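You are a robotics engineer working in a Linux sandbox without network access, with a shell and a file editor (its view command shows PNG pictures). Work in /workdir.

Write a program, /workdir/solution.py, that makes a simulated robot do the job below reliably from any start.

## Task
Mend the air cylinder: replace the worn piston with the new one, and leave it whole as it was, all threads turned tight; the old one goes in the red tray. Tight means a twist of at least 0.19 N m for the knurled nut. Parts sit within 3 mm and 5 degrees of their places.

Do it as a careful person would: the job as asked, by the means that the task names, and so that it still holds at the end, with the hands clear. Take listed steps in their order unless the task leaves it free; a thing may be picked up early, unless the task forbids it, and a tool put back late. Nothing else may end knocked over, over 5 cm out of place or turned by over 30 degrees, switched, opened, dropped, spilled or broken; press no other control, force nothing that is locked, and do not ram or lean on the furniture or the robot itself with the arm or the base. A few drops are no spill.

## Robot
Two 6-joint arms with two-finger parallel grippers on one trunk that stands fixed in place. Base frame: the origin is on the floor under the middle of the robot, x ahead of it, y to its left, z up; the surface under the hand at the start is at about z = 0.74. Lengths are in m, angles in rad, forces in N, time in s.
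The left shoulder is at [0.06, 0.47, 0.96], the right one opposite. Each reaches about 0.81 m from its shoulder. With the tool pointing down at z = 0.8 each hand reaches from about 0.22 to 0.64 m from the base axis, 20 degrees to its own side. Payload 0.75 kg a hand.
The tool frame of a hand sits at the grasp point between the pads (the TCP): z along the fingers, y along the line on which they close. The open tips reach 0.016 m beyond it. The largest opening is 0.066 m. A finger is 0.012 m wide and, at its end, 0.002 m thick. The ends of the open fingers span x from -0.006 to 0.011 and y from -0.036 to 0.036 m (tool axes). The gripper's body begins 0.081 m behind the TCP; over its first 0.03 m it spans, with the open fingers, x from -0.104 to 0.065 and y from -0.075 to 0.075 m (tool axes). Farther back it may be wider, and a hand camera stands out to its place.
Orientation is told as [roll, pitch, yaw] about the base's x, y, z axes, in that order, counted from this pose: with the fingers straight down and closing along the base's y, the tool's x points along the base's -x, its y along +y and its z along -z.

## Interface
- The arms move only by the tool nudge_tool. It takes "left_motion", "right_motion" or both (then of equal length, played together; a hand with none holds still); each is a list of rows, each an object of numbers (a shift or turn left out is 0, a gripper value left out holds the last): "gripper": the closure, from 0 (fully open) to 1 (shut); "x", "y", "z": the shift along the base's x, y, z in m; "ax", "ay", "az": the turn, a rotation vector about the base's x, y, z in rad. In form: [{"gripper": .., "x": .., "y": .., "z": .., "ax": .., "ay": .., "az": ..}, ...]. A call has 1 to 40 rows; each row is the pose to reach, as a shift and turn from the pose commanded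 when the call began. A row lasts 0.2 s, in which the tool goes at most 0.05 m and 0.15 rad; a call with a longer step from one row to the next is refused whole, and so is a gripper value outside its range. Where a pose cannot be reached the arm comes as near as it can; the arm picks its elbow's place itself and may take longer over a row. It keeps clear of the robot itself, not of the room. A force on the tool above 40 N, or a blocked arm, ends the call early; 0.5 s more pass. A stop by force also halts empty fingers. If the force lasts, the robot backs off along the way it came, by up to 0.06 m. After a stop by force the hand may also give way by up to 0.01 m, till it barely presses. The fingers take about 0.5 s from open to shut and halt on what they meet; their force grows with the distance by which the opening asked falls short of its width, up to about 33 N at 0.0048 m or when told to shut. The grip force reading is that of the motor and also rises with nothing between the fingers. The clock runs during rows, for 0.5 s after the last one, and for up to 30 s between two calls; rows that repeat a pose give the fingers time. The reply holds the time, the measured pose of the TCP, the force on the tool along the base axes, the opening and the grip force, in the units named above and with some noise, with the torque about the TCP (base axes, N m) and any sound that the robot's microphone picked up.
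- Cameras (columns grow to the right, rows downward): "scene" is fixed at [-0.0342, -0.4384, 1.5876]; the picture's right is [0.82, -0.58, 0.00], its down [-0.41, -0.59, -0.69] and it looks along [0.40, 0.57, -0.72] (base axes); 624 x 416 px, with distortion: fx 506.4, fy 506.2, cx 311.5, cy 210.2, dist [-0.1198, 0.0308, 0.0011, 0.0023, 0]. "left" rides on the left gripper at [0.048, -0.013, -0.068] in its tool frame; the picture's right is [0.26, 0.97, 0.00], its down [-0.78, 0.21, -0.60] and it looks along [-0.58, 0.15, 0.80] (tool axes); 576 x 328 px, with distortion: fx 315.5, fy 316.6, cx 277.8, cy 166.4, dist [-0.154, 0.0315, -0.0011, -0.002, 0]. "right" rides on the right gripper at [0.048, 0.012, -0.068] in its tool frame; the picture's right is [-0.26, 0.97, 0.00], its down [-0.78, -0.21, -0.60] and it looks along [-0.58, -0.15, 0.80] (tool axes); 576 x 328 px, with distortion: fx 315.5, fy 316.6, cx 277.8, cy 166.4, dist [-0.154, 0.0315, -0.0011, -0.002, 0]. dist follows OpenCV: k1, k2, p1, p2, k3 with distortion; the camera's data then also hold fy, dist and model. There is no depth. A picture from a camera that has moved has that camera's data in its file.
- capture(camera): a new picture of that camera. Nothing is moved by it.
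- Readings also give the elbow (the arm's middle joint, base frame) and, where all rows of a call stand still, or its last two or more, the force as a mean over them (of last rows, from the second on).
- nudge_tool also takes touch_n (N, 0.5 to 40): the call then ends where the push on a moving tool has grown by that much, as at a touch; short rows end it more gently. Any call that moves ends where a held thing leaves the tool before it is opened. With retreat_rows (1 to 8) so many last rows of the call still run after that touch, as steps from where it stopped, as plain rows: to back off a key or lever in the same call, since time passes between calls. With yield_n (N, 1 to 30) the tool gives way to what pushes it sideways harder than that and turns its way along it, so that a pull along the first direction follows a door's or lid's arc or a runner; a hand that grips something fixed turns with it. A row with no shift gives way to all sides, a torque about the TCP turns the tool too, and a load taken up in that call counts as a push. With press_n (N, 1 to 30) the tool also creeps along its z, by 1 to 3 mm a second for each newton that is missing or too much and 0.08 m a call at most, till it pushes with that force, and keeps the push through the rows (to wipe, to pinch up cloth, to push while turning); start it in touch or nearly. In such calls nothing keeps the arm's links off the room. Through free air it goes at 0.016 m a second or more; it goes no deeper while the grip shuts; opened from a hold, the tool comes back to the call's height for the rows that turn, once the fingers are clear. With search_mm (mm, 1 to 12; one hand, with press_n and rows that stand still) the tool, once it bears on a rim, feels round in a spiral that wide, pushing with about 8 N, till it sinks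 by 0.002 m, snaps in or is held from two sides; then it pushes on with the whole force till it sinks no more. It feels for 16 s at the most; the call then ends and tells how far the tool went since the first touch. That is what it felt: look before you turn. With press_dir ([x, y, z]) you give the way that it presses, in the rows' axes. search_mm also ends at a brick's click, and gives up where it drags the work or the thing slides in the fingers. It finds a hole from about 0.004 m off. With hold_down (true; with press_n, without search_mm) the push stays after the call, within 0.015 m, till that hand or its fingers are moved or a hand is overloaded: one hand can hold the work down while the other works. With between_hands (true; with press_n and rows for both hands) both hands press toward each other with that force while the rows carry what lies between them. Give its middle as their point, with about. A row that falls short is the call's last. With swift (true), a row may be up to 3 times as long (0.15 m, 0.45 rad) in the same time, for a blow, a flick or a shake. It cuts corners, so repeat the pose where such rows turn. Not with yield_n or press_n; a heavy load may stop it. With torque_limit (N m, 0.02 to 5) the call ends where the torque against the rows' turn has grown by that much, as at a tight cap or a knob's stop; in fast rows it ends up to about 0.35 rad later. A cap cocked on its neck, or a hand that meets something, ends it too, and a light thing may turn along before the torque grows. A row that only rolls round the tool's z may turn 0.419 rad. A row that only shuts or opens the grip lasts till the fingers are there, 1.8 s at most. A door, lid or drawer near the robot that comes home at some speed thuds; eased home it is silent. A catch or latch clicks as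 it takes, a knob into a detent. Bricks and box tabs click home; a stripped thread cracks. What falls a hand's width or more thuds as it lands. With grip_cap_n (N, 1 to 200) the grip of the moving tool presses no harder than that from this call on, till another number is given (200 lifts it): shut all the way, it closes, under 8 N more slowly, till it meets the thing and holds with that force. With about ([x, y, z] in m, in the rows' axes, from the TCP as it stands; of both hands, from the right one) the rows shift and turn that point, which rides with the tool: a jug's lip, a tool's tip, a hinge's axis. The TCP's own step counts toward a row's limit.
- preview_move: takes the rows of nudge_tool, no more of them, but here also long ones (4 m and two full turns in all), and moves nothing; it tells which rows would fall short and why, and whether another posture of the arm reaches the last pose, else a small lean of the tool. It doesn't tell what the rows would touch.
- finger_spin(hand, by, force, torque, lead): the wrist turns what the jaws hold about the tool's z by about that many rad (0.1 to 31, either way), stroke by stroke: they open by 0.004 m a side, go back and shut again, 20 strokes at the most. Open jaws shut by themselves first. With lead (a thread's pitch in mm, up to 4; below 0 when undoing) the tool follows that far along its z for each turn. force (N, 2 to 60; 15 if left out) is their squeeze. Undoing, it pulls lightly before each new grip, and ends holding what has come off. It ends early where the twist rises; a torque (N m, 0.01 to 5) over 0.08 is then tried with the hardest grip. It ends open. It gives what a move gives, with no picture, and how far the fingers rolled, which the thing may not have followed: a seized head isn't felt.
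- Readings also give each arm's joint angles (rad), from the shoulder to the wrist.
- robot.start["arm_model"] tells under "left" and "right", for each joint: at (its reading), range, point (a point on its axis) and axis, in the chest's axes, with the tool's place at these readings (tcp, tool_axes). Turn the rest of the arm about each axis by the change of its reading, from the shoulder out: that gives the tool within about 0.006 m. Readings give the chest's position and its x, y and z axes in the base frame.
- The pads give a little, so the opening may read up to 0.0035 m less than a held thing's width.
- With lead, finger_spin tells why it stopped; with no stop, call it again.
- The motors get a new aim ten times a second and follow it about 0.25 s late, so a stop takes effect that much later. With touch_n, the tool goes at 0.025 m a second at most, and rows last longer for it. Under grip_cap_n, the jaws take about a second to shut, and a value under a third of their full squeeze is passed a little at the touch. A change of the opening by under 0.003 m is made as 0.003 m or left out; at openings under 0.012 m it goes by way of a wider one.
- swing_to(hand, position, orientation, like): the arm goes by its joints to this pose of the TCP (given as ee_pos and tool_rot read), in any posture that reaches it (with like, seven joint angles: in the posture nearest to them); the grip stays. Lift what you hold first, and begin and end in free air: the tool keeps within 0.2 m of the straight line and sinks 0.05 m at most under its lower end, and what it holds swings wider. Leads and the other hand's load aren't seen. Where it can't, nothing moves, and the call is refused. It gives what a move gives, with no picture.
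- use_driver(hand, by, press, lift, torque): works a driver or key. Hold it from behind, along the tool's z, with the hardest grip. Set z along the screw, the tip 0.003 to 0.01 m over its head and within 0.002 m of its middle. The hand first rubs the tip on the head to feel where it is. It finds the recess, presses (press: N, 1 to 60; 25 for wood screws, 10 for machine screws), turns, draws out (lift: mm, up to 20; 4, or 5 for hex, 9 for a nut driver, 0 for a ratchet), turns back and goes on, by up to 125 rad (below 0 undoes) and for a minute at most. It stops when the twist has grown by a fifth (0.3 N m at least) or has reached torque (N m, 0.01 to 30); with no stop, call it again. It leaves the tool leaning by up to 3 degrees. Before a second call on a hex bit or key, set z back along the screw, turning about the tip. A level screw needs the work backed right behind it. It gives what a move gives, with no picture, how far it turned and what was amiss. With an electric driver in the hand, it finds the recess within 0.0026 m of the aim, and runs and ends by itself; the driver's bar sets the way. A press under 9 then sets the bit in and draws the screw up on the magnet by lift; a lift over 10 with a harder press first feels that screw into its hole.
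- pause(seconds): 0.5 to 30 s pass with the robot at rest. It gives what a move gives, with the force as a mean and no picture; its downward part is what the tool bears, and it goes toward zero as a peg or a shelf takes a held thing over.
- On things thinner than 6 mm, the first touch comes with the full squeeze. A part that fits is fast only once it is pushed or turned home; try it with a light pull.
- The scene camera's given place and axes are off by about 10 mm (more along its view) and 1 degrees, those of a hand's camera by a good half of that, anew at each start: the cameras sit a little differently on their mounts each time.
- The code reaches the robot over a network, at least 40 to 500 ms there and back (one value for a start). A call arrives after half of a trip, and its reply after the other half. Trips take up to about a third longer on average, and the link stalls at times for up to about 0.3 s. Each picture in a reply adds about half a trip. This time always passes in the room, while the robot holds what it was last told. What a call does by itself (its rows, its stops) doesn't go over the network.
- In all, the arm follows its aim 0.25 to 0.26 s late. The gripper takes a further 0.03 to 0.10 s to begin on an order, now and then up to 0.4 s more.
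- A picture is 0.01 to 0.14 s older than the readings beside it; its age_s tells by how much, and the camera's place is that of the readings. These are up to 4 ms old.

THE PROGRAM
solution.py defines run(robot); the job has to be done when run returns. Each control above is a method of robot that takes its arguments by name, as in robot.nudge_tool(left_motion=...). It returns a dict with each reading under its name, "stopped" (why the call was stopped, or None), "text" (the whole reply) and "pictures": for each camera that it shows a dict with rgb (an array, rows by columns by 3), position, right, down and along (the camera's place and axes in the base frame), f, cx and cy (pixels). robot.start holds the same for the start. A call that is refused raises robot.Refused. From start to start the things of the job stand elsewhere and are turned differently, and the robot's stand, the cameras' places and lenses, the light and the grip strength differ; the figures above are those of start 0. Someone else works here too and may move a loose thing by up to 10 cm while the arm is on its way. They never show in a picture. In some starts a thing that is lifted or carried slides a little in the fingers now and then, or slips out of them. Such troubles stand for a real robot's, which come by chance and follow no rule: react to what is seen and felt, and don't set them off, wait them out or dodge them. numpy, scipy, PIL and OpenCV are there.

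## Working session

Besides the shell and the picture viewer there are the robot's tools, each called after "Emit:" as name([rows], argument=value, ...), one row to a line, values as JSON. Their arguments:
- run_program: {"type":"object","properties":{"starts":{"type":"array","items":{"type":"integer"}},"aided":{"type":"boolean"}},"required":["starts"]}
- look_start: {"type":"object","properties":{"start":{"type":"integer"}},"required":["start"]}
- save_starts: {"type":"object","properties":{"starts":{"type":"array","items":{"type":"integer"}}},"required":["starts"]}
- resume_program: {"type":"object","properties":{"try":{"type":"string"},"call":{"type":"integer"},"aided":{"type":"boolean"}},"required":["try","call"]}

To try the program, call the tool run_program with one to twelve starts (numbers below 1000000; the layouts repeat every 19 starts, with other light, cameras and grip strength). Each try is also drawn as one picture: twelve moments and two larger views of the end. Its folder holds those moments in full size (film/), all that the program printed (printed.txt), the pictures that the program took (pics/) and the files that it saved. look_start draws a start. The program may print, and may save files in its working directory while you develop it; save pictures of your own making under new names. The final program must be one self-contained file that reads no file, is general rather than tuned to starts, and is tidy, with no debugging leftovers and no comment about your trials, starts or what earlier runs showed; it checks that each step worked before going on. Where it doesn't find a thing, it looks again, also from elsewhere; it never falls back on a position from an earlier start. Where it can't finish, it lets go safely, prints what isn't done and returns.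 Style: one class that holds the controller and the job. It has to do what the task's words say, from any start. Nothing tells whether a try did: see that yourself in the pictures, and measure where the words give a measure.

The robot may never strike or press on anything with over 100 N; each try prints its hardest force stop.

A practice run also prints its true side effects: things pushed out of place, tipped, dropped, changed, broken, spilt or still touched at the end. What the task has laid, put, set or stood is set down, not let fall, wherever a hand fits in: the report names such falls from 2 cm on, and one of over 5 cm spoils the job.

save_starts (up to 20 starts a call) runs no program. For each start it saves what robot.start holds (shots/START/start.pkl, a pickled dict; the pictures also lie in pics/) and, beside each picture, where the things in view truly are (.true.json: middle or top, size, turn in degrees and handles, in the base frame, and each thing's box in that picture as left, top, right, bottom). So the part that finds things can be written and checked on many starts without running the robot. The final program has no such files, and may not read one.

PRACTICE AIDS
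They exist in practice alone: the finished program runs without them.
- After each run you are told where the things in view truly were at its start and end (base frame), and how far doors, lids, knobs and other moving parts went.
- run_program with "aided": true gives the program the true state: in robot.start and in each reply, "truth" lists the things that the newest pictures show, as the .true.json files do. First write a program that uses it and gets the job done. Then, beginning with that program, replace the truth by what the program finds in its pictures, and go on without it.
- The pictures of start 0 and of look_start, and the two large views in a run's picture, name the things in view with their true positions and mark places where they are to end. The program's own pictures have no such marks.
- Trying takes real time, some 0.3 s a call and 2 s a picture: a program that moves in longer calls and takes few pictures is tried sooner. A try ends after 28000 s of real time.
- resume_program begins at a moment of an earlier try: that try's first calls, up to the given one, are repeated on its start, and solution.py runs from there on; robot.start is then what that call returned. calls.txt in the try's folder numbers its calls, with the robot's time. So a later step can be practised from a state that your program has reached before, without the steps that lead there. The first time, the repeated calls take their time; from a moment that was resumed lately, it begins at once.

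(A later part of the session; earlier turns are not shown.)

```bash
cd /workdir; cat src/c_parts.py src/d_ctrl.py
```

```text
# ---------------------------------------------------------------------------------- the parts
# The cylinder's and the head's frames lie in the head's top face, a nut's and a piston's in its foot.

HEAD_TOP = 0.098                              # above the bench
STUDS = [np.array([x, y, 0.0]) for x, y in ((-0.038, -0.038), (0.038, 0.038), (-0.038, 0.038), (0.038, -0.038))]
STUD_TOP = 0.014
THREAD = 0.0075                               # a nut's travel from the start of the thread to its seat
LEAD = 0.00125 / (2 * np.pi)                  # its travel for each radian
MOUTH_TOP = -0.016
BORE_FLOOR = -0.068
ROD_TOP = 0.057
TRAY_SIZE = np.array([0.15, 0.14, 0.03])
TRAY_FLOOR = 0.004

BODY = [box((-0.056, -0.072, -HEAD_TOP), (0.056, 0.072, -0.088)), plate(0.05, 0.05, 0.008, -0.088, BORE_FLOOR),
        rod((0, 0), 0.045, BORE_FLOOR, MOUTH_TOP), *(rod(stud, 0.0036, BORE_FLOOR, 0.0, ends=(False, False)) for stud in STUDS)]
MOUTH = [ring((0, 0), 0.0422, MOUTH_TOP)]
COVER = [plate(0.05, 0.05, 0.0085, -0.016, 0.0), rod((0, 0), 0.018, 0.0, 0.0168)]
TRAY = [box(TRAY_SIZE * (-0.5, -0.5, 0) + inset, TRAY_SIZE * (0.5, 0.5, 1) - cut) for inset, cut in
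        (((0, 0, 0), (0, 0, 0.026)), ((0.144, 0, 0), 0), ((0, 0.134, 0), 0), (0, (0.144, 0, 0)), (0, (0, 0.134, 0)))]


def nut_shapes(centre):
    return [rod(centre, 0.01225, 0.006, 0.017, dark=1), ring(centre, 0.0044, 0.017),
            rod(centre, 0.0076, 0.0, 0.006, ends=(True, False)), ring(centre, 0.0045, 0.0)]


# foot, contact, tips: heights of the underside, of the grip's middle and of the fingers' ends;
# width, span: the opening when held and when approached; leans: how far the hand can lean to set it down;
# swing: the step in which its pivoting in the fingers is searched; sway: lean kept in hand to right it;
# draw: the lift that frees it from the cylinder; stops: heights above its seat where it may stay;
# sunk: how many of its shapes are out of sight on its seat; ledge: where on the cylinder it may land;
# yaws: the turns to search when it stands; stances: the tilts at which it can rest, each with its leeway;
# margin: the distance to keep from the bench's edge; away: that from the cylinder, when it is put aside;
# least: the merit that a fit of it needs to have, off its seat;
# patch: points of its body, whose colour, beside the bench's, is under light and within blue.
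NUT = dict(shapes=nut_shapes((0, 0)), foot=0.0, contact=0.0115, tips=0.002, width=0.0238, span=0.034, weight=0.0,
           leans=(-0.62, 0.75), swing=0.15, sway=0.0, draw=0.012, stops=(0, 0.0025, 0.005, THREAD, 0.011),
           sunk=0, ledge=0.0, yaws=(0,), stances=((0, 0.012), (np.pi / 2, 0.012), (0.87, 0.08), (np.pi, 0.012)),
           margin=0.11, away=0.0, least=2.8)
HEAD = dict(shapes=COVER + [ring((0, 0), 0.0084, 0.0172)] + [ring(stud, 0.0046, 0.0) for stud in STUDS],
            foot=-0.016, contact=0.011, tips=0.0025, width=0.0357, span=0.052, weight=5.0,
            leans=(-0.6, 0.75), swing=0.07, sway=0.1, draw=0.09, stops=(0, 0.01, 0.02, 0.03),
            sunk=0, ledge=0.03, yaws=(0, -0.15, 0.15, -0.3, 0.3, -0.45, 0.45, -0.6, 0.6, -0.75, 0.75), stances=((0, 0.012),),
            patch=circle((0, 0), 0.034, -0.004)[:, :3], margin=0.08, away=0.24, least=6.8, light=3.0, blue=(1.25, 3.0))
PISTON = dict(shapes=[rod((0, 0), 0.0395, 0.0015, 0.02), rod((0, 0), 0.008, 0.02, 0.1235)],
              foot=0.0, contact=0.098, tips=0.086, width=0.0155, span=0.044, weight=4.5,
              leans=(-1.1, 1.1), swing=0.05, sway=0.06, draw=0.1, stops=(0, 0.017, 0.034, 0.05),
              sunk=1, ledge=MOUTH_TOP, yaws=(0,), stances=((0, 0.012), (1.865, 0.03), (0.4, 0.15)),
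              patch=circle((0, 0), 0.026, 0.012)[:, :3], margin=0.1, away=0.0, least=6.8, light=3.0, blue=(1.33, 3.0))
WORN_PISTON = dict(PISTON, light=1.0, blue=(1.07, 1.33))


def make_part(name, kind, seat):
    outline = np.concatenate([shape.corners for shape in kind["shapes"] if shape.planes is not None] + [[kind["foot"] * UP]])
    return Record(name=name, seat=frame(seat), pose=None, seated=not kind["sunk"], dropped=False, searches=0, outline=outline,
                  half=outline[:, 0].max(), hand=hand_points(kind["span"]), **kind)


def middle_of(part):
    """The point by which a part is gripped."""
    return apply(part.pose, part.contact * UP)


def agrees(part, pose):
    """Whether a pose is about the one that a part is believed to have."""
    return part.pose is not None and norm(pose[:3, 3] - part.pose[:3, 3]) < 0.012 and pose[:3, 2] @ part.pose[:3, 2] > 0.9


def heights_of(part):
    return apply(part.pose, part.outline)[:, 2]


def is_sound(part):
    """Whether a part stands upright, and did not get there by a fall."""
    return is_upright(part.pose) and not part.dropped


def resting(part, point, axes):
    """The pose with these axes in which a part rests on a point."""
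    return frame(point - np.r_[part.contact * axes[:2, 2], (part.outline @ axes[2]).min()], axes)


def gripping(part, axes, aside=0.003):
    """The tool's pose with these axes round a part, as deep as the fingertips may go."""
    floor = part.pose[2, 3] + part.tips if is_upright(part.pose) else heights_of(part).min() + 0.0015
    middle = np.r_[middle_of(part)[:2], max(middle_of(part)[2], floor + 0.007)]
    pose = frame(middle, axes) @ frame((-aside, 0, part.contact - part.tips - TIP))
    excess = max(floor - apply(pose, part.hand[:4])[:, 2].min(), 0)
    return pose @ frame((0, 0, excess / axes[2, 2]))


def crowding(part, tool, things):
    """How much of the hand, opened for a part, comes within a centimetre of the bench or of these things."""
    points = apply(tool, part.hand)
    return norm((0.01 - np.r_[gaps(points, things), points[4:, 2] - TABLE]).clip(min=0))


class CylinderRepair:
    """Controls both arms and does the job."""

    def __init__(self, robot):
        self.robot = robot
        self.reading = robot.start
        self.arms = {hand: self.make_arm(hand) for hand in HANDS}
        self.nuts = [make_part("nut", NUT, stud) for stud in STUDS]
        self.head = make_part("head", HEAD, (0, 0, 0))
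        self.worn = make_part("worn piston", WORN_PISTON, (0, 0, BORE_FLOOR))
        self.new = make_part("new piston", PISTON, (0, 0, BORE_FLOOR))
        self.parts = self.nuts + [self.head, self.worn, self.new]
        self.cylinder = self.tray = None
        self.reserved = []
        self.bench, self.inland = np.zeros(GRID.shape[:2], bool), np.zeros(GRID.shape[:2])
        self.corrections = {camera: np.eye(4) for camera in HANDS + ("scene",)}

    # ------------------------------------------------------------------------------ arm state

    def make_arm(self, hand):
        """The arm's model, with the wrist's roll counted about the tool's z, so that it tightens on either arm."""
        model, chest = self.robot.start["arm_model"][hand], np.array(self.robot.start["chest position"])
        axes = np.array(model["axis"])[JOINTS]
        tool = frame(model["tcp"] + chest, Rotation.from_matrix(np.array(model["tool_axes"]).T).as_matrix())
        signs = np.r_[np.ones(5), np.sign(axes[5] @ tool[:3, 2])]
        arm = Record(axes=axes * (signs / np.linalg.norm(axes, axis=1))[:, None], signs=signs, tool=tool,
                     points=np.array(model["point"])[JOINTS] + chest, zero=np.array(model["at"])[JOINTS] * signs,
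                     limits=np.array(model["range"])[JOINTS].T,
                     errors=np.zeros(15), covariance=None, sightings=[], mount=None, belief=None,
                     sag=SAG.copy(), strength=STRENGTH, part=None, grip=None, load=0.0, parked=False, setbacks=0)
        arm.limits[0, 2] = STRAIGHT_ELBOW
        arm.command = arm.angles = self.read_angles(arm, hand)
        return arm

    def read_pose(self, hand):
        axes = Rotation.from_euler("xyz", self.reading[hand + "_tool_rot"]).as_matrix() @ TOOL_DOWN
        return frame(self.reading[hand + "_ee_pos"], axes)

    def read_angles(self, arm, hand):
        """Joint angles refined by the tool's pose, which reads more finely."""
        angles, pose = np.array(self.reading[hand + "_joint angles"])[JOINTS] * arm.signs, self.read_pose(hand)
        now, jacobian = forward(arm, angles)
        weighted = jacobian.T * np.array([1e-4] * 3 + [1e-3] * 3) ** -2.0
        return angles + np.linalg.solve(weighted @ jacobian + np.eye(6) * 1e-3 ** -2, weighted @ pose_error(pose, now))

    def call(self, name, **arguments):
        try:
            reply = getattr(self.robot, name)(**arguments)
        except self.robot.Refused as refusal:
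            raise RuntimeError("the robot refused a call: %s" % refusal) from refusal
        if "left_ee_pos" in reply:
            self.reading = reply
            for hand, arm in self.arms.items():
                arm.angles = self.read_angles(arm, hand)
                if arm.part:
                    arm.part.pose = self.true_pose(hand) @ arm.grip
        return reply

    def true_pose(self, hand, angles=None, errors=None):
        """Where the tool truly is: the readings, corrected by the joints' and the base's errors."""
        arm = self.arms[hand]
        errors = arm.errors if errors is None else errors
        return shifted(forward(arm, (arm.angles if angles is None else angles) + errors[:6])[0], errors[6:9])

    def solve(self, hand, goal, near=None):
        """The joint readings at which the tool truly has this pose; without near, with the wrist wound as it needs to be."""
        arm = self.arms[hand]
        for start in [np.r_[arm.angles[:5], roll] for roll in (0, -2, 2)] if near is None else [near]:
            angles, error = backward(arm, shifted(goal, -arm.errors[6:9]), start + arm.errors[:6])
            if error < 1e-3:
                return angles - arm.errors[:6]
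        raise RuntimeError("a pose is out of the %s arm's reach" % hand)

    def can_reach(self, hand, *poses):
        with suppress(RuntimeError):
            return all(self.stretch(hand, pose) < STRETCH + 0.002
                       and not meets_platform(forward(self.arms[hand], self.solve(hand, pose))[0]) for pose in poses)
        return False

    def opening(self, hand):
        return self.reading[hand + "_opening"]

    def shoulder(self, hand):
        return self.arms[hand].points[1] + self.arms[hand].errors[6:9]

    def outward(self, hand, point):
        """The bearing of a point from the arm's shoulder."""
        return bearing(point - self.shoulder(hand))

    def stretch(self, hand, pose):
        return norm(apply(pose, (0, 0, -WRIST)) - self.shoulder(hand))

    def moment(self, hand, pose, load):
        wrist, tip = apply(pose, [(0, 0, -WRIST), (0, 0, 0)]) - self.arms[hand].points[1]
        return shoulder_moment(norm(wrist[:2]), wrist[2], norm(tip[:2]), load)

    def least_lean(self, hand, point, load=0.0):
        """How far the fingers must lean outward to lift a load at a point; below zero where there is some to spare."""
        away, leans = point - self.shoulder(hand), np.arange(-0.2, 1.0, 0.005)
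        out, up = norm(away[:2]) - WRIST * np.sin(leans), away[2] + WRIST * np.cos(leans)
        excess = np.maximum(np.hypot(out, up) - STRETCH, shoulder_moment(out, up, norm(away[:2]), load) - self.arms[hand].strength)
        return float(leans[excess < 0].min(initial=1.0 + max(excess[-1], 0)))

    def reachable(self, hand, pose, about=None):
        """The pose, leant outward about a point as far as the arm's reach requires."""
        about = pose[:3, 3] if about is None else about
        axis = np.cross(heading(self.outward(hand, about)), UP)
        for lean in np.arange(0, 1.2, 0.004):
            leant = turned_about(pose, about, lean * axis)
            if self.stretch(hand, leant) < STRETCH + 0.001:
                return leant
        raise RuntimeError("a place is out of the %s arm's reach" % hand)

    # ------------------------------------------------------------------------------ motion

    def send(self, hand, commands, opening=None, **options):
        """Play joint commands as rows of tool poses, after a row for a new opening; tells whether all ran."""
        arm = self.arms[hand]
        origin, rows, last = forward(arm, arm.command)[0], [], np.zeros(3)
        if opening is not None:
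            rows.append({"gripper": float(np.clip(1 - opening / FULL_OPENING, 0, 1))})
        for command in commands:
            step = pose_error(forward(arm, command)[0], origin)
            other = step[3:] * (1 - 2 * np.pi / max(norm(step[3:]), 1e-9))
            last = step[3:] = min(step[3:].copy(), other, key=lambda vector: norm(vector - last))
            rows.append(dict(zip(("x", "y", "z", "ax", "ay", "az"), step.tolist())))
        arm.parked = False
        reply = self.call("nudge_tool", **{hand + "_motion": rows}, **options)
        stopped = reply["stopped"] or "out of reach" in reply["text"]
        if stopped:
            self.anchor(hand)
        elif commands:
            arm.command = commands[-1]
        if arm.part and not self.holds(hand, arm.part):
            part, arm.part, arm.load = arm.part, None, 0.0
            self.note_fall(part)
            raise RuntimeError("the %s slipped out of the fingers" % part.name)
        return not stopped

    def note_fall(self, part):
        """Expect a part that has left the fingers on what was under it."""
        point, over = part.pose[:3, 3], apart(part.pose, self.cylinder) < 0.06
        height = self.cylinder[2, 3] + part.ledge if over else TABLE - part.foot
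        part.pose = frame(np.r_[point[:2], min(height, point[2])], turn(bearing(part.pose[:3, 0]) * UP))
        part.dropped = True

    def holds(self, hand, part):
        return 0.6 * part.width < self.opening(hand) < part.width + 0.005

    def holding_command(self, hand, angles):
        """The command under which the arm rests at these angles with its load."""
        arm = self.arms[hand]
        pose, jacobian = forward(arm, angles)
        return angles + arm.sag + SAG_BY_MOMENT * self.moment(hand, pose, 0.0) + jacobian[2] * arm.load / STIFFNESS

    def anchor(self, hand):
        """Give the arm an absolute aim where it stands, so that its commanded pose is known exactly."""
        arm = self.arms[hand]
        arm.command = self.holding_command(hand, arm.angles)
        pose = forward(arm, arm.command)[0]
        with suppress(RuntimeError):
            self.call("swing_to", hand=hand, position=pose[:3, 3].tolist(), like=np.insert(arm.command * arm.signs, 2, 0.0).tolist(),
                      orientation=Rotation.from_matrix(pose[:3, :3] @ TOOL_DOWN).as_euler("xyz").tolist())

    def follow(self, hand, poses, opening=None, learn=False):
        """Lead the tool through these true poses, one row each, pushing the joints through their friction."""
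        arm = self.arms[hand]
        angles, commands = arm.angles, []
        lead = arm.command - self.holding_command(hand, angles)
        for pose in poses:
            following = self.solve(hand, pose, angles)
            friction = FRICTION + FRICTION_BY_MOMENT * self.moment(hand, pose, arm.load)
            lead = np.clip(np.clip(lead, -friction, friction) + (following - angles) * friction / 0.0015, -friction, friction)
            angles = following
            commands.append(self.holding_command(hand, angles) + lead)
        commands = short_steps(arm, commands + [commands[-1], commands[-1], commands[-1] - 0.8 * lead])
        for first in range(0, len(commands), 39):
            if not self.send(hand, commands[first:first + 39], None if first else opening):
                if arm.load:
                    arm.strength = min(arm.strength, max(self.moment(hand, self.read_pose(hand), arm.load) - 0.06, 1.0))
                raise RuntimeError("the %s arm was held up" % hand)
        if learn and not arm.load:
            arm.sag += 0.1 * np.clip(angles - arm.angles, -0.01, 0.01)

    def move(self, hand, *goals, speed=0.12, **options):
        """Go straight from goal to goal, easing in and out."""
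        starts = (self.true_pose(hand),) + goals
        self.follow(hand, [pose for a, b in zip(starts, goals) for pose in eased(a, b, speed)], **options)

    def rise(self, hand, height, speed=0.08, **options):
        self.move(hand, self.reachable(hand, raised(self.true_pose(hand), height)), speed=speed, **options)

    def roll(self, hand, angle, step=0.4, rise=0.0, **options):
        """Turn the wrist's last joint to this angle, the rest of the arm only rising."""
        arm = self.arms[hand]
        goal = np.r_[backward(arm, raised(forward(arm, arm.command)[0], rise), arm.command)[0][:5], angle]
        count = int(abs(angle - arm.command[5]) / step) + 1
        return self.send(hand, list(np.linspace(arm.command, goal, count + 1)[1:]), **options)

    def set_opening(self, hand, opening):
        self.send(hand, [], opening)

    def travel(self, hand, goal, opening=None):
        """Go to a pose, passing above all that stands on the bench, once the other arm is out of the way."""
        for other in HANDS:
            if other != hand and self.cylinder is not None:
                self.park(other)
        self.cross(hand, goal, opening)

    def cross(self, hand, goal, opening=None):
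        """Go to a pose; a nut, which would bounce far off the cylinder, is taken round it and not over it."""
        arm, start = self.arms[hand], self.true_pose(hand)
        skirt = arm.part is not None and arm.part.name == "nut"
        lowest = apply(arm.grip, arm.part.outline) if arm.part else np.array([TIP * UP])
        tops = [heights_of(part).max() for part in self.parts
                if part.pose is not None and part is not arm.part and not (skirt and self.height_on_seat(part) < np.inf)]
        height = max([TABLE + HEAD_TOP + STUD_TOP] + tops) + 0.018 - min((lowest @ pose[2, :3]).min() for pose in (start, goal))
        winding, way = self.solve(hand, goal)[5], [goal]
        unwind = abs(winding - arm.angles[5]) > 1.2
        if apart(start, goal) > 0.03 or angle_between(start, goal) > 0.6 or unwind:
            if start[2, 3] < height - 0.005:
                self.rise(hand, height - start[2, 3], 0.12)
            if goal[2, 3] < height - 0.005:
                way.insert(0, self.reachable(hand, raised(goal, height - goal[2, 3])))
            self.anchor(hand)
        if unwind:
            self.roll(hand, winding)
        if skirt:
            way[:1] = self.detour(hand, self.true_pose(hand), way[0])
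        self.move(hand, *way, speed=0.15, opening=opening, learn=True)

    def detour(self, hand, start, goal):
        """The poses that bend a straight way round the cylinder, the goal last."""
        poses = [between(start, goal, share) for share in np.linspace(0, 1, 12)]
        nearest = min(poses, key=lambda pose: apart(pose, self.cylinder))
        distance = apart(nearest, self.cylinder)
        if distance > 0.078 or nearest is poses[0] or nearest is poses[-1]:
            return [goal]
        out = heading(bearing((nearest - self.cylinder)[:3, 3]))
        via = self.reachable(hand, shifted(nearest, (0.095 - distance) * out))
        return self.detour(hand, start, via) + self.detour(hand, via, goal)

    def park(self, hand):
        """Take a hand to its own side, from where its camera overlooks the work."""
        arm = self.arms[hand]
        if not arm.parked:
            side = np.sign(self.shoulder(hand)[1])
            self.cross(hand, tool_pose(self.shoulder(hand) + (0.24, -0.03 * side, 0.1), -0.9 * side, 0.5), FULL_OPENING)
            arm.parked = True

    # ------------------------------------------------------------------------------ calibration

    def calibrate_camera(self, hand):
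        """Find the camera's place on the hand from the open fingers in its picture."""
        arm, view = self.arms[hand], make_view(self.call("capture", camera=hand)["pictures"][hand])
        nominal, fingers = inverse(view.pose) @ self.read_pose(hand), finger_edges(self.opening(hand))

        def edges_at(pose):
            return fingers[in_view(view, project(view, apply(pose, fingers[:, :3])))]

        guesses = slide_edges(view, edges_at, [raised(nominal, z) for z in np.arange(-0.024, 0.025, 0.003)], 60, 4)
        fit = max((fit_edges(view, edges_at, guess, [0.01] * 3 + [0.008] * 3, (10, 7, 5, 3, 2, 2), nominal)
                   for guess in guesses), key=lambda fit: fit.score)
        arm.mount = inverse(fit.pose)
        arm.belief = np.diag(np.array([0.05, 0.004, 0.004, 0.06, 0.06, 0.04, 0.02, 0.02, 0.005] + [0.01] * 6) ** -2.0)
        arm.belief[9:, 9:] += fit.information
        arm.covariance = np.linalg.inv(arm.belief)
        return fit.score > 0.75

    def camera_pose(self, hand, angles=None, errors=None):
        arm = self.arms[hand]
        errors = arm.errors if errors is None else errors
        return self.true_pose(hand, angles, errors) @ offset(errors[9:]) @ arm.mount

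    def mount(self, hand):
        return offset(self.arms[hand].errors[9:]) @ self.arms[hand].mount

    def look(self, camera):
        """A new picture; for a hand, with the camera's true pose and the fingers noted."""
        view = make_view(self.call("capture", camera=camera)["pictures"][camera])
        view.camera = camera
        if camera in HANDS:
            view.pose, view.angles = self.camera_pose(camera), self.arms[camera].angles
            add_fingers(view, self.mount(camera), self.opening(camera))
        return view

    def overview(self):
        """Pictures from the scene camera and from the parked hands."""
        views = [self.look(camera) for camera in ["scene"] + [hand for hand in HANDS if self.arms[hand].parked]]
        for view in views:
            view.pose = self.corrections[view.camera] @ view.pose
        return views

    def sensitivity(self, hand, angles):
        """How the cylinder seems displaced, in its own frame, for each of the arm's errors."""
        errors = self.arms[hand].errors
        base = inverse(self.cylinder) @ self.camera_pose(hand, angles)
        return np.stack([offset_of(base @ inverse(self.camera_pose(hand, angles, errors + 1e-5 * unit)) @ self.cylinder)
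                         for unit in np.eye(len(errors))], 1) / 1e-5

    def recalibrate(self, hand):
        """Fit the arm's errors to all its sightings of the cylinder."""
        arm = self.arms[hand]
        for _ in range(2 if len(arm.sightings) < 4 else 1):
            total, pull = arm.belief.copy(), -arm.belief @ arm.errors
            for seen in arm.sightings:
                miss = offset_of(inverse(self.cylinder) @ self.camera_pose(hand, seen.angles) @ seen.pose)
                if len(arm.sightings) < 5:
                    seen.jacobian = self.sensitivity(hand, seen.angles)
                total += seen.jacobian.T @ seen.weight @ seen.jacobian
                pull += seen.jacobian.T @ seen.weight @ miss
            arm.covariance = np.linalg.inv(total)
            arm.errors = arm.errors + arm.covariance @ pull

    def cylinder_shapes(self):
        shapes = BODY + (COVER if self.head.seated else MOUTH)
        for nut, stud in zip(self.nuts, STUDS):
            shapes += nut_shapes(stud) if nut.seated else [rod(stud, 0.004, 0.0, STUD_TOP - 0.0004, ends=(False, True))]
        return shapes

    def loose_shapes(self, but=None):
        return [(part.shapes, part.pose) for part in self.parts if part.pose is not None and not part.seated and part is not but]

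    def sight_cylinder(self, view, search=False):
        """Fit the cylinder in a hand's picture and improve that arm's calibration by it."""
        hand, arm, shapes = view.camera, self.arms[view.camera], self.cylinder_shapes()
        expected = inverse(view.pose) @ self.cylinder
        jacobian = self.sensitivity(hand, view.angles)
        noise = np.diag(np.array([0.0003] * 3 + [0.0012] * 3) ** 2)
        spread = 4 * jacobian @ arm.covariance @ jacobian.T + 25 * noise
        covers = [(other, inverse(view.pose) @ pose) for other, pose in self.loose_shapes()]

        def edges_at(pose):
            return visible_edges(view, shapes, pose, covers)

        def best(guesses, windows=(10, 8, 6, 4, 3, 2, 2)):
            fits = [fit_edges(view, edges_at, guess, spread, windows, expected) for guess in guesses]
            return max(fits + [no_fit(expected)], key=merit)

        if search:
            trials = [shifted(expected @ frame(axes=turn(yaw * UP)), expected[:3, 3] * scale)
                      for yaw in (-0.07, 0, 0.07) for scale in (-0.06, 0, 0.06)]
            rough = best(slide_edges(view, edges_at, trials, 80)).pose
            fit = best([rough] + [rough @ frame(axes=turn(0.09 * heading(k * np.pi / 3))) for k in range(6)])
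        else:
            fit = best([expected], (5, 3, 2, 2))
        if fit.score < (0.68 if search else 0.55) or fit.count < 60:
            return False
        weight = fit.information @ np.linalg.inv(np.eye(6) + noise @ fit.information)
        arm.sightings.append(Record(angles=view.angles, pose=fit.pose, weight=weight, jacobian=jacobian))
        self.recalibrate(hand)
        view.pose = self.camera_pose(hand, view.angles)
        return True

    def view_pose(self, hand, point, distance, swing=0.0, lean=0.0):
        """A tool pose from which the camera sees the point clear of the fingers."""
        out = self.outward(hand, point)
        pose = turned_about(tool_pose(point, out + swing), point, lean * np.cross(heading(out), UP))
        pose = pose @ frame((0.3 * distance + 0.012, 0, -distance))
        return self.reachable(hand, raised(pose, 0.01), point) @ frame((0, 0, 0.01))

    def calibrate_arm(self, hand):
        """Look at the cylinder from several sides; tells whether it was there."""
        arm = self.arms[hand]
        for distance, swing, lean in ((0.14, 0, 0.1), (0.12, 0.9, 0), (0.13, 0, 0.3), (0.12, -0.9, 0), (0.17, 0.4, 0.2), (0.17, -0.4, 0)):
            if len(arm.sightings) < 4:
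                self.travel(hand, self.view_pose(hand, self.cylinder[:3, 3], distance, swing, lean))
                view = self.look(hand)
                if self.sight_cylinder(view, search=True) and len(arm.sightings) > 2:
                    self.note_bench(view)
        return len(arm.sightings) > 2
```

```bash
cd /workdir; sed -n 1,380p src/e_job.py
```

```text
    # ------------------------------------------------------------------------------ finding things

    def note_bench(self, view):
        self.bench |= is_bench(top_view(view, TABLE), self.cylinder[:3, 3])
        cells = cv2.findNonZero(cv2.morphologyEx(self.bench.astype(np.uint8), cv2.MORPH_OPEN, np.ones((9, 9))))
        if cells is not None:
            whole = cv2.fillConvexPoly(np.zeros(self.bench.shape, np.uint8), cv2.convexHull(cells), 1)
            self.inland = cv2.distanceTransform(whole, cv2.DIST_L2, 5) * CELL

    def sweep(self, middle, radius):
        """Pictures of the bench round a point: from above it, from afar, then from all round."""
        for step in [np.zeros(3)] + [radius * heading(angle) for angle in np.arange(6) * np.pi / 3]:
            point = np.r_[np.clip((middle + step)[0], 0.28, 0.56), np.clip((middle + step)[1], -0.35, 0.35), TABLE]
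            hand = min(HANDS, key=lambda hand: norm(point - self.shoulder(hand)))
            if any(arm.part for arm in self.arms.values()):
                break
            self.travel(hand, self.view_pose(hand, point, 0.28), FULL_OPENING)
            yield self.look(hand)
            if not step.any():
                yield from self.overview()

    def find_cylinder(self):
        """Find the cylinder in an overview, and confirm it from close by with both hands."""
        middle = (self.shoulder("left") + self.shoulder("right")) / 2 + (0.36, 0, 0)
        for view in chain(self.overview(), self.sweep(middle, 0.17)):
            places = scan_places(view, TABLE + HEAD_TOP, middle, 0.35)
            for yaws in ((0,), np.arange(1, 12) * np.pi / 12):
                poses = [frame(place, turn(yaw * UP)) for place in places for yaw in yaws]
                fit = fit_standing(view, self.cylinder_shapes(), poses, 22, [0.01, 0.01, 0.015, 0.03, 0.03, 0.1])
                if fit.score > 0.6 and fit.count > 300:
                    self.cylinder = frame(np.r_[fit.place[:2, 3], TABLE + HEAD_TOP], turn(bearing(fit.place[:3, 0]) * UP))
                    for part in self.nuts + [self.head, self.worn]:
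                        part.pose = self.cylinder @ part.seat
                    if all(self.calibrate_arm(hand) for hand in HANDS):
                        return
                    for arm in self.arms.values():
                        arm.sightings, arm.errors, arm.covariance = [], np.zeros(15), np.linalg.inv(arm.belief)
                    break
        raise RuntimeError("the cylinder is not to be found")

    def covers(self, part):
        return [(self.cylinder_shapes(), self.cylinder)] + self.loose_shapes(part)

    def unhidden(self, view, nut, height):
        """The pixels in which a nut at this height could show."""
        things = self.covers(nut) if height < TABLE + 0.04 else [(other.shapes, other.pose) for other in self.nuts if other is not nut]
        return (view.free > 0) & ~covered(view, things)

    def plausibility(self, view, part, height, wrong=()):
        """A measure, 0 to 1, for poses at this height: could the part be there, away from the wrong points, and does it look so?"""
        bench = bench_colour(view, self.cylinder[:3, 3])
        usable = self.unhidden(view, part, height) if part.name == "nut" else None

        def measure(pose):
            middle, outline = apply(pose, part.contact * UP), apply(pose, part.outline)
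            away = middle - self.cylinder[:3, 3]
            if away[0] > 0.25 or abs(away[1]) > 0.37 or norm(away[:2]) > 0.39:
                return 0.0
            if any(norm((middle - point)[:2]) < 0.012 for point in wrong):
                return 0.0
            if height > TABLE + 0.04 and apart(pose, self.cylinder) > 0.065:
                return 0.0
            if agrees(part, pose) and is_sound(part):
                return 1.0
            if gaps(outline, [(BODY + COVER * self.head.seated, self.cylinder)]).min() < -0.008:
                return 0.0
            return float(has_tone(view, part, pose, bench)) if usable is None else darkness(view, part, pose, usable)

        return measure

    def fit_resting(self, view, part, points, stance, reach, wrong=()):
        """The best fit of a part that rests in this stance within reach, in pixels, of one of these level points."""
        (tilt, leeway), spin = stance, bearing((self.cylinder if part.pose is None else part.pose)[:3, 0])
        yaws = np.arange(0, 2 * np.pi, 3 * part.swing / np.sin(tilt)) if tilt else part.yaws
        spread = spread_about(frame(part.contact * UP, turn((0, -tilt, 0))), [0.006, 0.006, 0.001 + 0.04 * leeway, leeway, leeway, 0.2])
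        things, plausibility, fits = self.covers(part), self.plausibility(view, part, points[0][2], wrong), []
        for some in np.array_split(yaws, 4 if tilt else 1):
            poses = [resting(part, point, turn((spin + yaw) * UP) @ turn((0, tilt, 0))) for point in points for yaw in some]
            fits.append(fit_standing(view, part.shapes, poses, reach, spread, things, plausibility))
        return max(fits, key=merit)

    def spot_nut(self, view, nut, wrong):
        """About where a view shows a nut that has strayed, on the bench or on the head, or None."""
        away = np.abs(GRID - self.cylinder[:3, 3])[..., :2]
        on_head = GRID[(away.max(-1) < 0.05) & (np.linalg.norm(away, axis=-1) > 0.027)] + self.cylinder[2, 3] * UP
        near = (self.inland > 0) & (away < (0.22, 0.36)).all(-1)
        best = (0.55, None)
        for points in (GRID[near] + TABLE * UP, on_head):
            score = spottiness(view, points, self.unhidden(view, nut, points[0, 2])) - 0.5 * np.linalg.norm(points - middle_of(nut), axis=1)
            for point in wrong:
                score[np.linalg.norm((points - point)[:, :2], axis=1) < 0.015] = 0
            if score.max() > best[0]:
                peak = (score > score.max() - 0.1) & (np.linalg.norm(points - points[score.argmax()], axis=1) < 0.015)
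                best = (score.max(), frame(points[peak].mean(0)))
        return best[1]

    def scan(self, view, part, wrong=(), stances=3):
        """The pose of a part that is somewhere in a view, on the bench or on the cylinder, or None."""
        if part.name == "nut":
            return self.spot_nut(view, part, wrong)
        for stance in part.stances[:stances]:
            middle, radius = (part.pose, 0.2) if stance[0] else (self.cylinder, 0.42)
            levels = [scan_places(view, TABLE, middle[:3, 3], radius)]
            if part.dropped:
                levels.append(apply(self.cylinder, list(product((-0.033, 0, 0.033), (-0.033, 0, 0.033), [part.ledge + part.foot]))))
            for points in filter(len, levels):
                fit = self.fit_resting(view, part, points, stance, 22, wrong)
                if fit.score > 0.62 and merit(fit) > part.least:
                    return fit.place
        return None

    def fit_near(self, view, part):
        """The pose of a part near its last known place, on the cylinder or on the bench, or None."""
        heights, fits = [TABLE], []
        if apart(part.pose, self.cylinder) < 0.09:
            for height in part.stops:
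                fits.append(fit_standing(view, part.shapes[part.sunk:], [raised(self.cylinder @ part.seat, height)], 0,
                                         [0.0007, 0.0007, 0.003, 0.015, 0.015, 0.02], self.covers(part)))
                fits[-1].score += 0.08
            heights.append(self.cylinder[2, 3] + part.ledge + part.foot)
        if max([fit.score for fit in fits], default=0) < 0.8:
            fit = max((self.fit_resting(view, part, [np.r_[middle_of(part)[:2], height]], stance, 50)
                       for height, stance in product(heights, part.stances)), key=merit)
            fits.append(fit if merit(fit) > part.least else no_fit(None))
        fit = max(fits, key=lambda fit: fit.score * (fit.count > 25))
        return fit.place if fit.score > (0.56 if part.dropped else 0.6) and fit.count > 25 else None

    def look_pose(self, hand, part, lean):
        """A pose short of the grip on a part and clear of all else, from which the hand's camera sees all of it."""
        grasp, things = self.grasp_pose(hand, part, lean), self.obstacles(part)
        if not is_upright(part.pose) or abs(slant(inverse(grasp) @ part.pose) - lean) > 0.25:
            pose = grasp @ frame((0, 0, -0.045))
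        else:
            pose = shifted(grasp, 0.05 * UP - part.contact * (0.2 + np.sin(tilt_of(grasp))) * heading(yaw_of(grasp)))
        pose = self.reachable(hand, pose)
        while gaps(apply(pose, part.hand), things).min() < 0.003:
            pose = self.reachable(hand, raised(pose, 0.01))
        return pose

    def locate(self, part, plan):
        """Bring a hand above a part and fix the part's pose; returns the plan made for it there."""
        part.seated, first, wrong = False, part.pose, []
        views = chain(self.sweep(part.pose[:3, 3], 0.12), self.sweep(self.cylinder[:3, 3], 0.24))
        for _ in range(12):
            trip = plan(part) if is_sound(part) else self.trip_to_look(part)
            self.travel(trip.hand, self.look_pose(trip.hand, part, min(trip.lean, MAX_LEAN)), part.span + 0.004)
            view = self.look(trip.hand)
            if apart(part.pose, self.cylinder) < 0.09:
                self.sight_cylinder(view)
            pose = self.fit_near(view, part)
            if pose is not None and agrees(part, pose):
                part.pose, part.searches = pose, 0
                return trip
            if pose is None:
                wrong += [middle_of(part)] * (part.pose is not first)
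                part.pose = first
                pose = next((pose for view in chain([view], views) if (pose := self.scan(view, part, wrong)) is not None), None)
                if pose is None:
                    break
                part.dropped |= part.name == "nut"
            part.pose = pose
        part.pose, part.searches = first, part.searches + 1
        raise RuntimeError("the %s is not to be found" % part.name)

    def blanked(self, view):
        """The view without the worn piston, whose colour is much like the bench's."""
        view.free[silhouette(view, [apply(inverse(view.pose) @ self.worn.pose, 1.08 * self.worn.shapes[0].corners)])] = 0
        return view

    def watch(self):
        """Note from afar whether the tray or the new piston has been moved."""
        views = self.overview()
        if self.on_bench(self.new):
            places = [scan_places(view, TABLE, self.new.pose[:3, 3], 0.16) for view in views]
            fit = max([self.fit_resting(view, self.new, points, self.new.stances[0], 22)
                       for view, points in zip(views, places) if len(points)] + [no_fit(None)], key=merit)
            if fit.score > 0.7 and apart(fit.place, self.new.pose) < 0.13:
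                self.new.pose = fit.place
        pose = fit_tray([self.blanked(view) for view in views], self.tray[:3, 3], self.tray)
        self.tray = self.tray if pose is None else pose

    def find_tray(self, views):
        """Fix the tray's pose from these views, or from more if they leave it in doubt."""
        middle = (self.cylinder if self.tray is None else self.tray)[:3, 3]
        for more in chain([[]], ([view] for view in self.sweep(middle, 0.2))):
            views = views + more
            pose = fit_tray([self.blanked(view) for view in views], middle, self.tray)
            if pose is not None:
                self.tray = pose
                return
        raise RuntimeError("the red tray is not to be found")

    # ------------------------------------------------------------------------------ planning

    def obstacles(self, part):
        return self.covers(part) + [(TRAY, self.tray)]

    def height_on_seat(self, part, pose=None):
        """How far above its seat a part is, or infinity if it is not on that seat's axis."""
        seat, pose = self.cylinder @ part.seat, part.pose if pose is None else pose
        if pose is None or apart(pose, seat) > 0.003 or pose[2, 3] < seat[2, 3] - 0.005 or not is_upright(pose):
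            return np.inf
        return pose[2, 3] - seat[2, 3]

    def home(self, part):
        """Where a part is to end."""
        return raised(self.tray, TRAY_FLOOR) if part is self.worn else self.cylinder @ part.seat

    def lean_at(self, hand, part, pose, lifting):
        """The least lean with which an arm takes a part from this pose, or only lowers it there."""
        lift, sway = 0.03, 0.0
        if self.height_on_seat(part, pose) < np.inf:
            pose, lift, sway, lifting = self.cylinder @ part.seat, part.draw, part.sway, True
        point = pose[:3, 3] + (part.tips + TIP) * UP
        return max(self.least_lean(hand, point + lift * UP) + sway, self.least_lean(hand, point, part.weight * lifting), 0.0)

    def trip(self, part, start, end):
        """The arm and the lean that serve best to take a part from one pose to another."""
        trips = []
        for hand, arm in self.arms.items():
            lean = max(self.lean_at(hand, part, start, True), self.lean_at(hand, part, end, False))
            over_rod = max(heading(self.outward(hand, self.cylinder[:3, 3])) @ apply(frame(axes=self.cylinder[:3, :3]), part.seat[:3, 3]), 0)
            cost = lean * (1 + 30 * over_rod) + 0.1 * norm(start[:3, 3] - self.shoulder(hand)) + 0.015 * arm.parked + 0.05 * arm.setbacks
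            cost += 0.5 * max(norm(end[:2, 3] - self.shoulder(hand)[:2]) - 0.56, 0)
            trips.append(Record(hand=hand, lean=lean, cost=cost, place=end, home=False))
        return min(trips, key=lambda trip: trip.cost)

    def trip_to_look(self, part):
        return self.trip(part, part.pose, part.pose)

    def trip_aside(self, part):
        """The trip to that free place which makes both it and the later trip home easiest."""
        options = []
        for place in self.free_places(part, self.cylinder):
            there, onward = self.trip(part, part.pose, place), self.trip(part, place, self.home(part))
            there.cost += onward.cost + 2 * max(onward.lean - MAX_LEAN, 0) + 0.3 * abs(apart(place, self.cylinder) - part.away) + self.exposure(part, place)
            there.onward = onward.lean
            options.append(there)
        if not options:
            raise RuntimeError("there is no free place for the %s" % part.name)
        return min(options, key=lambda trip: trip.cost)

    def trip_home(self, part):
        """The trip home or, where that takes too much lean, to a place from which it takes less."""
        direct = self.trip(part, part.pose, self.home(part))
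        direct.home = True
        if direct.lean > MAX_LEAN:
            with suppress(RuntimeError):
                aside = self.trip_aside(part)
                if aside.onward < direct.lean - 0.1:
                    return aside
        return direct

    def exposure(self, part, place):
        """A cost for places so near the bench's edge that a part which falls there might go over it."""
        return 2 * max(part.margin - self.inland[cell_of(place[:3, 3])], 0)

    def grasp_pose(self, hand, part, lean):
        """The tool's pose for gripping a part, clear of other things; after setbacks, another than the best."""
        out, things, fitted = self.outward(hand, part.pose[:3, 3]), self.obstacles(part), self.height_on_seat(part) < np.inf
        if part is self.head:
            yaws = [self.outward(hand, self.cylinder[:3, 3]) + bearing(part.pose[:3, 0]) - bearing(self.cylinder[:3, 0])]
        else:
            yaws = [out] if fitted else out + SWINGS[np.abs(SWINGS) * lean < 0.25]
        poses = [self.reachable(hand, gripping(part, tool_pose(UP, yaw, lean)[:3, :3]), middle_of(part)) for yaw in yaws]
        poses.sort(key=lambda pose: round(crowding(part, pose, things) + 0.01 * (tilt_of(pose) - lean), 3))
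        if fitted:
            return poses[0]
        options = (pose for pose in chain(poses * bool(is_upright(part.pose)), self.other_grasps(hand, part))
                   if gaps(apply(pose, part.hand[4:]), things).min() > 0.002 and self.can_reach(hand, pose))
        return [poses[0], *islice(options, 1 + self.arms[hand].setbacks // 2)][-1]

    def other_grasps(self, hand, part):
        """Grips from all sides on a fallen or cramped part: first those that have room and let it be stood up."""
        things, axis, options = self.obstacles(part), part.pose[:3, 2], []
        for yaw, lean, side in product(bearing(axis) + np.arange(16) * np.pi / 8, (0.06, 0.35, 0.62, 0.75), (1, -1)):
            along = tool_pose(UP, yaw, lean)[:3, 2]
            across = side * np.cross(along, axis) / max(norm(np.cross(along, axis)), 1e-9)
            if abs(across[2]) < 0.36 and across.any():
                pose = gripping(part, np.c_[np.cross(across, along), across, along])
                held = slant(inverse(pose) @ part.pose)
                cost = crowding(part, pose, things) + crowding(part, pose @ frame((0, 0, -0.045)), things)
                cost += 0.02 * abs(held - np.clip(held, *part.leans)) + 0.02 * abs(across[2]) + 0.003 * lean
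                options.append((cost + 0.001 * angle_between(pose, self.true_pose(hand)), pose))
        yield from (pose for _, pose in sorted(options, key=lambda option: option[0]))

    def carrying(self, hand, target, yaw=None):
        """The tool's pose that puts the held part at the target; a round part may be turned to suit the yaw."""
        arm = self.arms[hand]
        pose = target @ inverse(arm.grip)
        if arm.part is not self.head:
            yaw = self.outward(hand, target[:3, 3]) if yaw is None else yaw
            pose = turned_about(pose, target[:3, 3], (yaw - yaw_of(pose)) * UP)
        return self.reachable(hand, pose, apply(target, arm.part.foot * UP))

    def placing(self, hand, place, yaw):
        """The tool's pose that rests the held part on a place: upright if the hand can lean so far, else on its side or top."""
        arm = self.arms[hand]
        wanted = wrap(slant(arm.grip) - np.array([0, 1, -1, 2]) * np.pi / 2)
        leans = wanted.clip(*arm.part.leans)
        lean = leans[np.abs(wanted - leans).clip(min=0.4).argmin()]
        return resting(arm.part, apply(place, arm.part.foot * UP), (tool_pose(UP, yaw, lean) @ arm.grip)[:3, :3]) @ inverse(arm.grip)

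    def free_places(self, part, near):
        """Poses in which the part would stand on bare bench, clear of all else, the nearest to a pose first."""
        cells = GRID[::2, ::2] + TABLE * UP
        room = cv2.distanceTransform(self.bench.astype(np.uint8), cv2.DIST_L2, 5)[::2, ::2] * CELL
        free = (room > max(part.half, 0.03)) & (np.abs(cells[..., 1] - self.cylinder[1, 3]) < 0.365 - part.half)
        cells = cells[free & (cells[..., 0] > 0.26 + part.half / 2) & (cells[..., 0] < self.cylinder[0, 3] + 0.1)]
        things = self.obstacles(part) + [(shapes, pose) for shapes, pose in self.reserved if shapes is not part.shapes]
        cells = cells[gaps(cells + 0.008 * UP, things) > max(part.half + 0.012, 0.04)]
        corners = (part.shapes[0].corners[::2] * (1, 1, 0) + 0.008 * UP) @ self.cylinder[:3, :3].T
        cells = cells[gaps(cells[:, None] + corners, things).min(1) > 0.01] - part.foot * UP
        return [frame(cell, self.cylinder[:3, :3]) for cell in cells[np.linalg.norm(cells - near[:3, 3], axis=1).argsort()]]

    # ------------------------------------------------------------------------------ handling

    def pick(self, hand, part, lean):
        """Grip a located part and lift it free."""
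        arm, fitted = self.arms[hand], self.height_on_seat(part) < np.inf
        if fitted and part.name == "nut":
            self.unscrew(hand, part)
        else:
            grasp = self.grasp_pose(hand, part, lean)
            if not fitted and gaps(apply(grasp, part.hand), [(self.cylinder_shapes(), self.cylinder)]).min() < 0:
                raise RuntimeError("there is no room to grip the %s" % part.name)
            above = self.reachable(hand, raised(grasp, 0.03))
            if angle_between(above, self.true_pose(hand)) > 0.6:
                self.travel(hand, above)
            self.move(hand, above, grasp, speed=0.06, opening=part.span, learn=True)
            self.set_opening(hand, 0.0)
        if not self.holds(hand, part):
            raise RuntimeError("the fingers missed the %s" % part.name)
        grip = inverse(self.true_pose(hand)) @ part.pose
        arm.part, arm.load = part, part.weight
        for other in self.arms.values():
            other.setbacks = 0
        arm.grip = shifted(grip, (0, -apply(grip, part.contact * UP)[1], 0))
        pose = self.true_pose(hand)
        nearer = max(self.moment(hand, pose, arm.load) - arm.strength - 0.02, 0) / 2
        if nearer and not fitted:
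            self.move(hand, shifted(pose, -nearer * heading(self.outward(hand, pose[:3, 3]))), speed=0.03)
        lift = 0.03 if is_upright(part.pose) else 0.02 + part.contact
        if fitted and part.name == "nut":
            self.move(hand, *self.side_way(hand, yaw_of(pose)), speed=0.06)
        else:
            self.rise(hand, max(part.draw - self.height_on_seat(part), lift), 0.04)
        self.measure_grip(hand)

    def measure_grip(self, hand):
        """See how the held part now lies in the fingers; returns the picture."""
        arm, view = self.arms[hand], self.look(hand)
        part, back = arm.part, inverse(self.mount(hand))
        contact = apply(arm.grip, part.contact * UP)
        spread = spread_about(inverse(arm.grip) @ frame(contact), [0.003, 0.0008, 0.003, 0.02, part.swing, 0.02])

        def edges_at(pose):
            return visible_edges(view, part.shapes, pose)

        guesses = [back @ turned_about(arm.grip, contact, (0, step * part.swing, 0)) for step in (0, -1, 1, -2, 2, -3, 3)]
        fits = [fit_edges(view, edges_at, guess, spread, (6, 4, 3, 2, 2)) for guess in guesses]
        if max(fit.score for fit in fits) < 0.75:
            guesses = [back @ shifted(turned_about(arm.grip, contact, (0, angle, 0)), slide * UP)
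                       for angle in np.arange(-0.9, 0.91, part.swing) for slide in (-0.004, 0, 0.004, 0.008)]
            fits += [fit_edges(view, edges_at, guess, spread) for guess in slide_edges(view, edges_at, guesses, 24, 6)]
        fit = max(fits, key=merit)
        if fit.score > 0.45:
            arm.grip = inverse(back) @ fit.pose
            part.pose = self.true_pose(hand) @ arm.grip
        return view

    def release(self, hand):
        """Hand the part's weight over, open the fingers and draw them off."""
        arm = self.arms[hand]
        part, arm.load = arm.part, 0.0
        if part.weight:
            self.move(hand, self.true_pose(hand))
        arm.part, part.dropped = None, False
        self.set_opening(hand, part.span)
```

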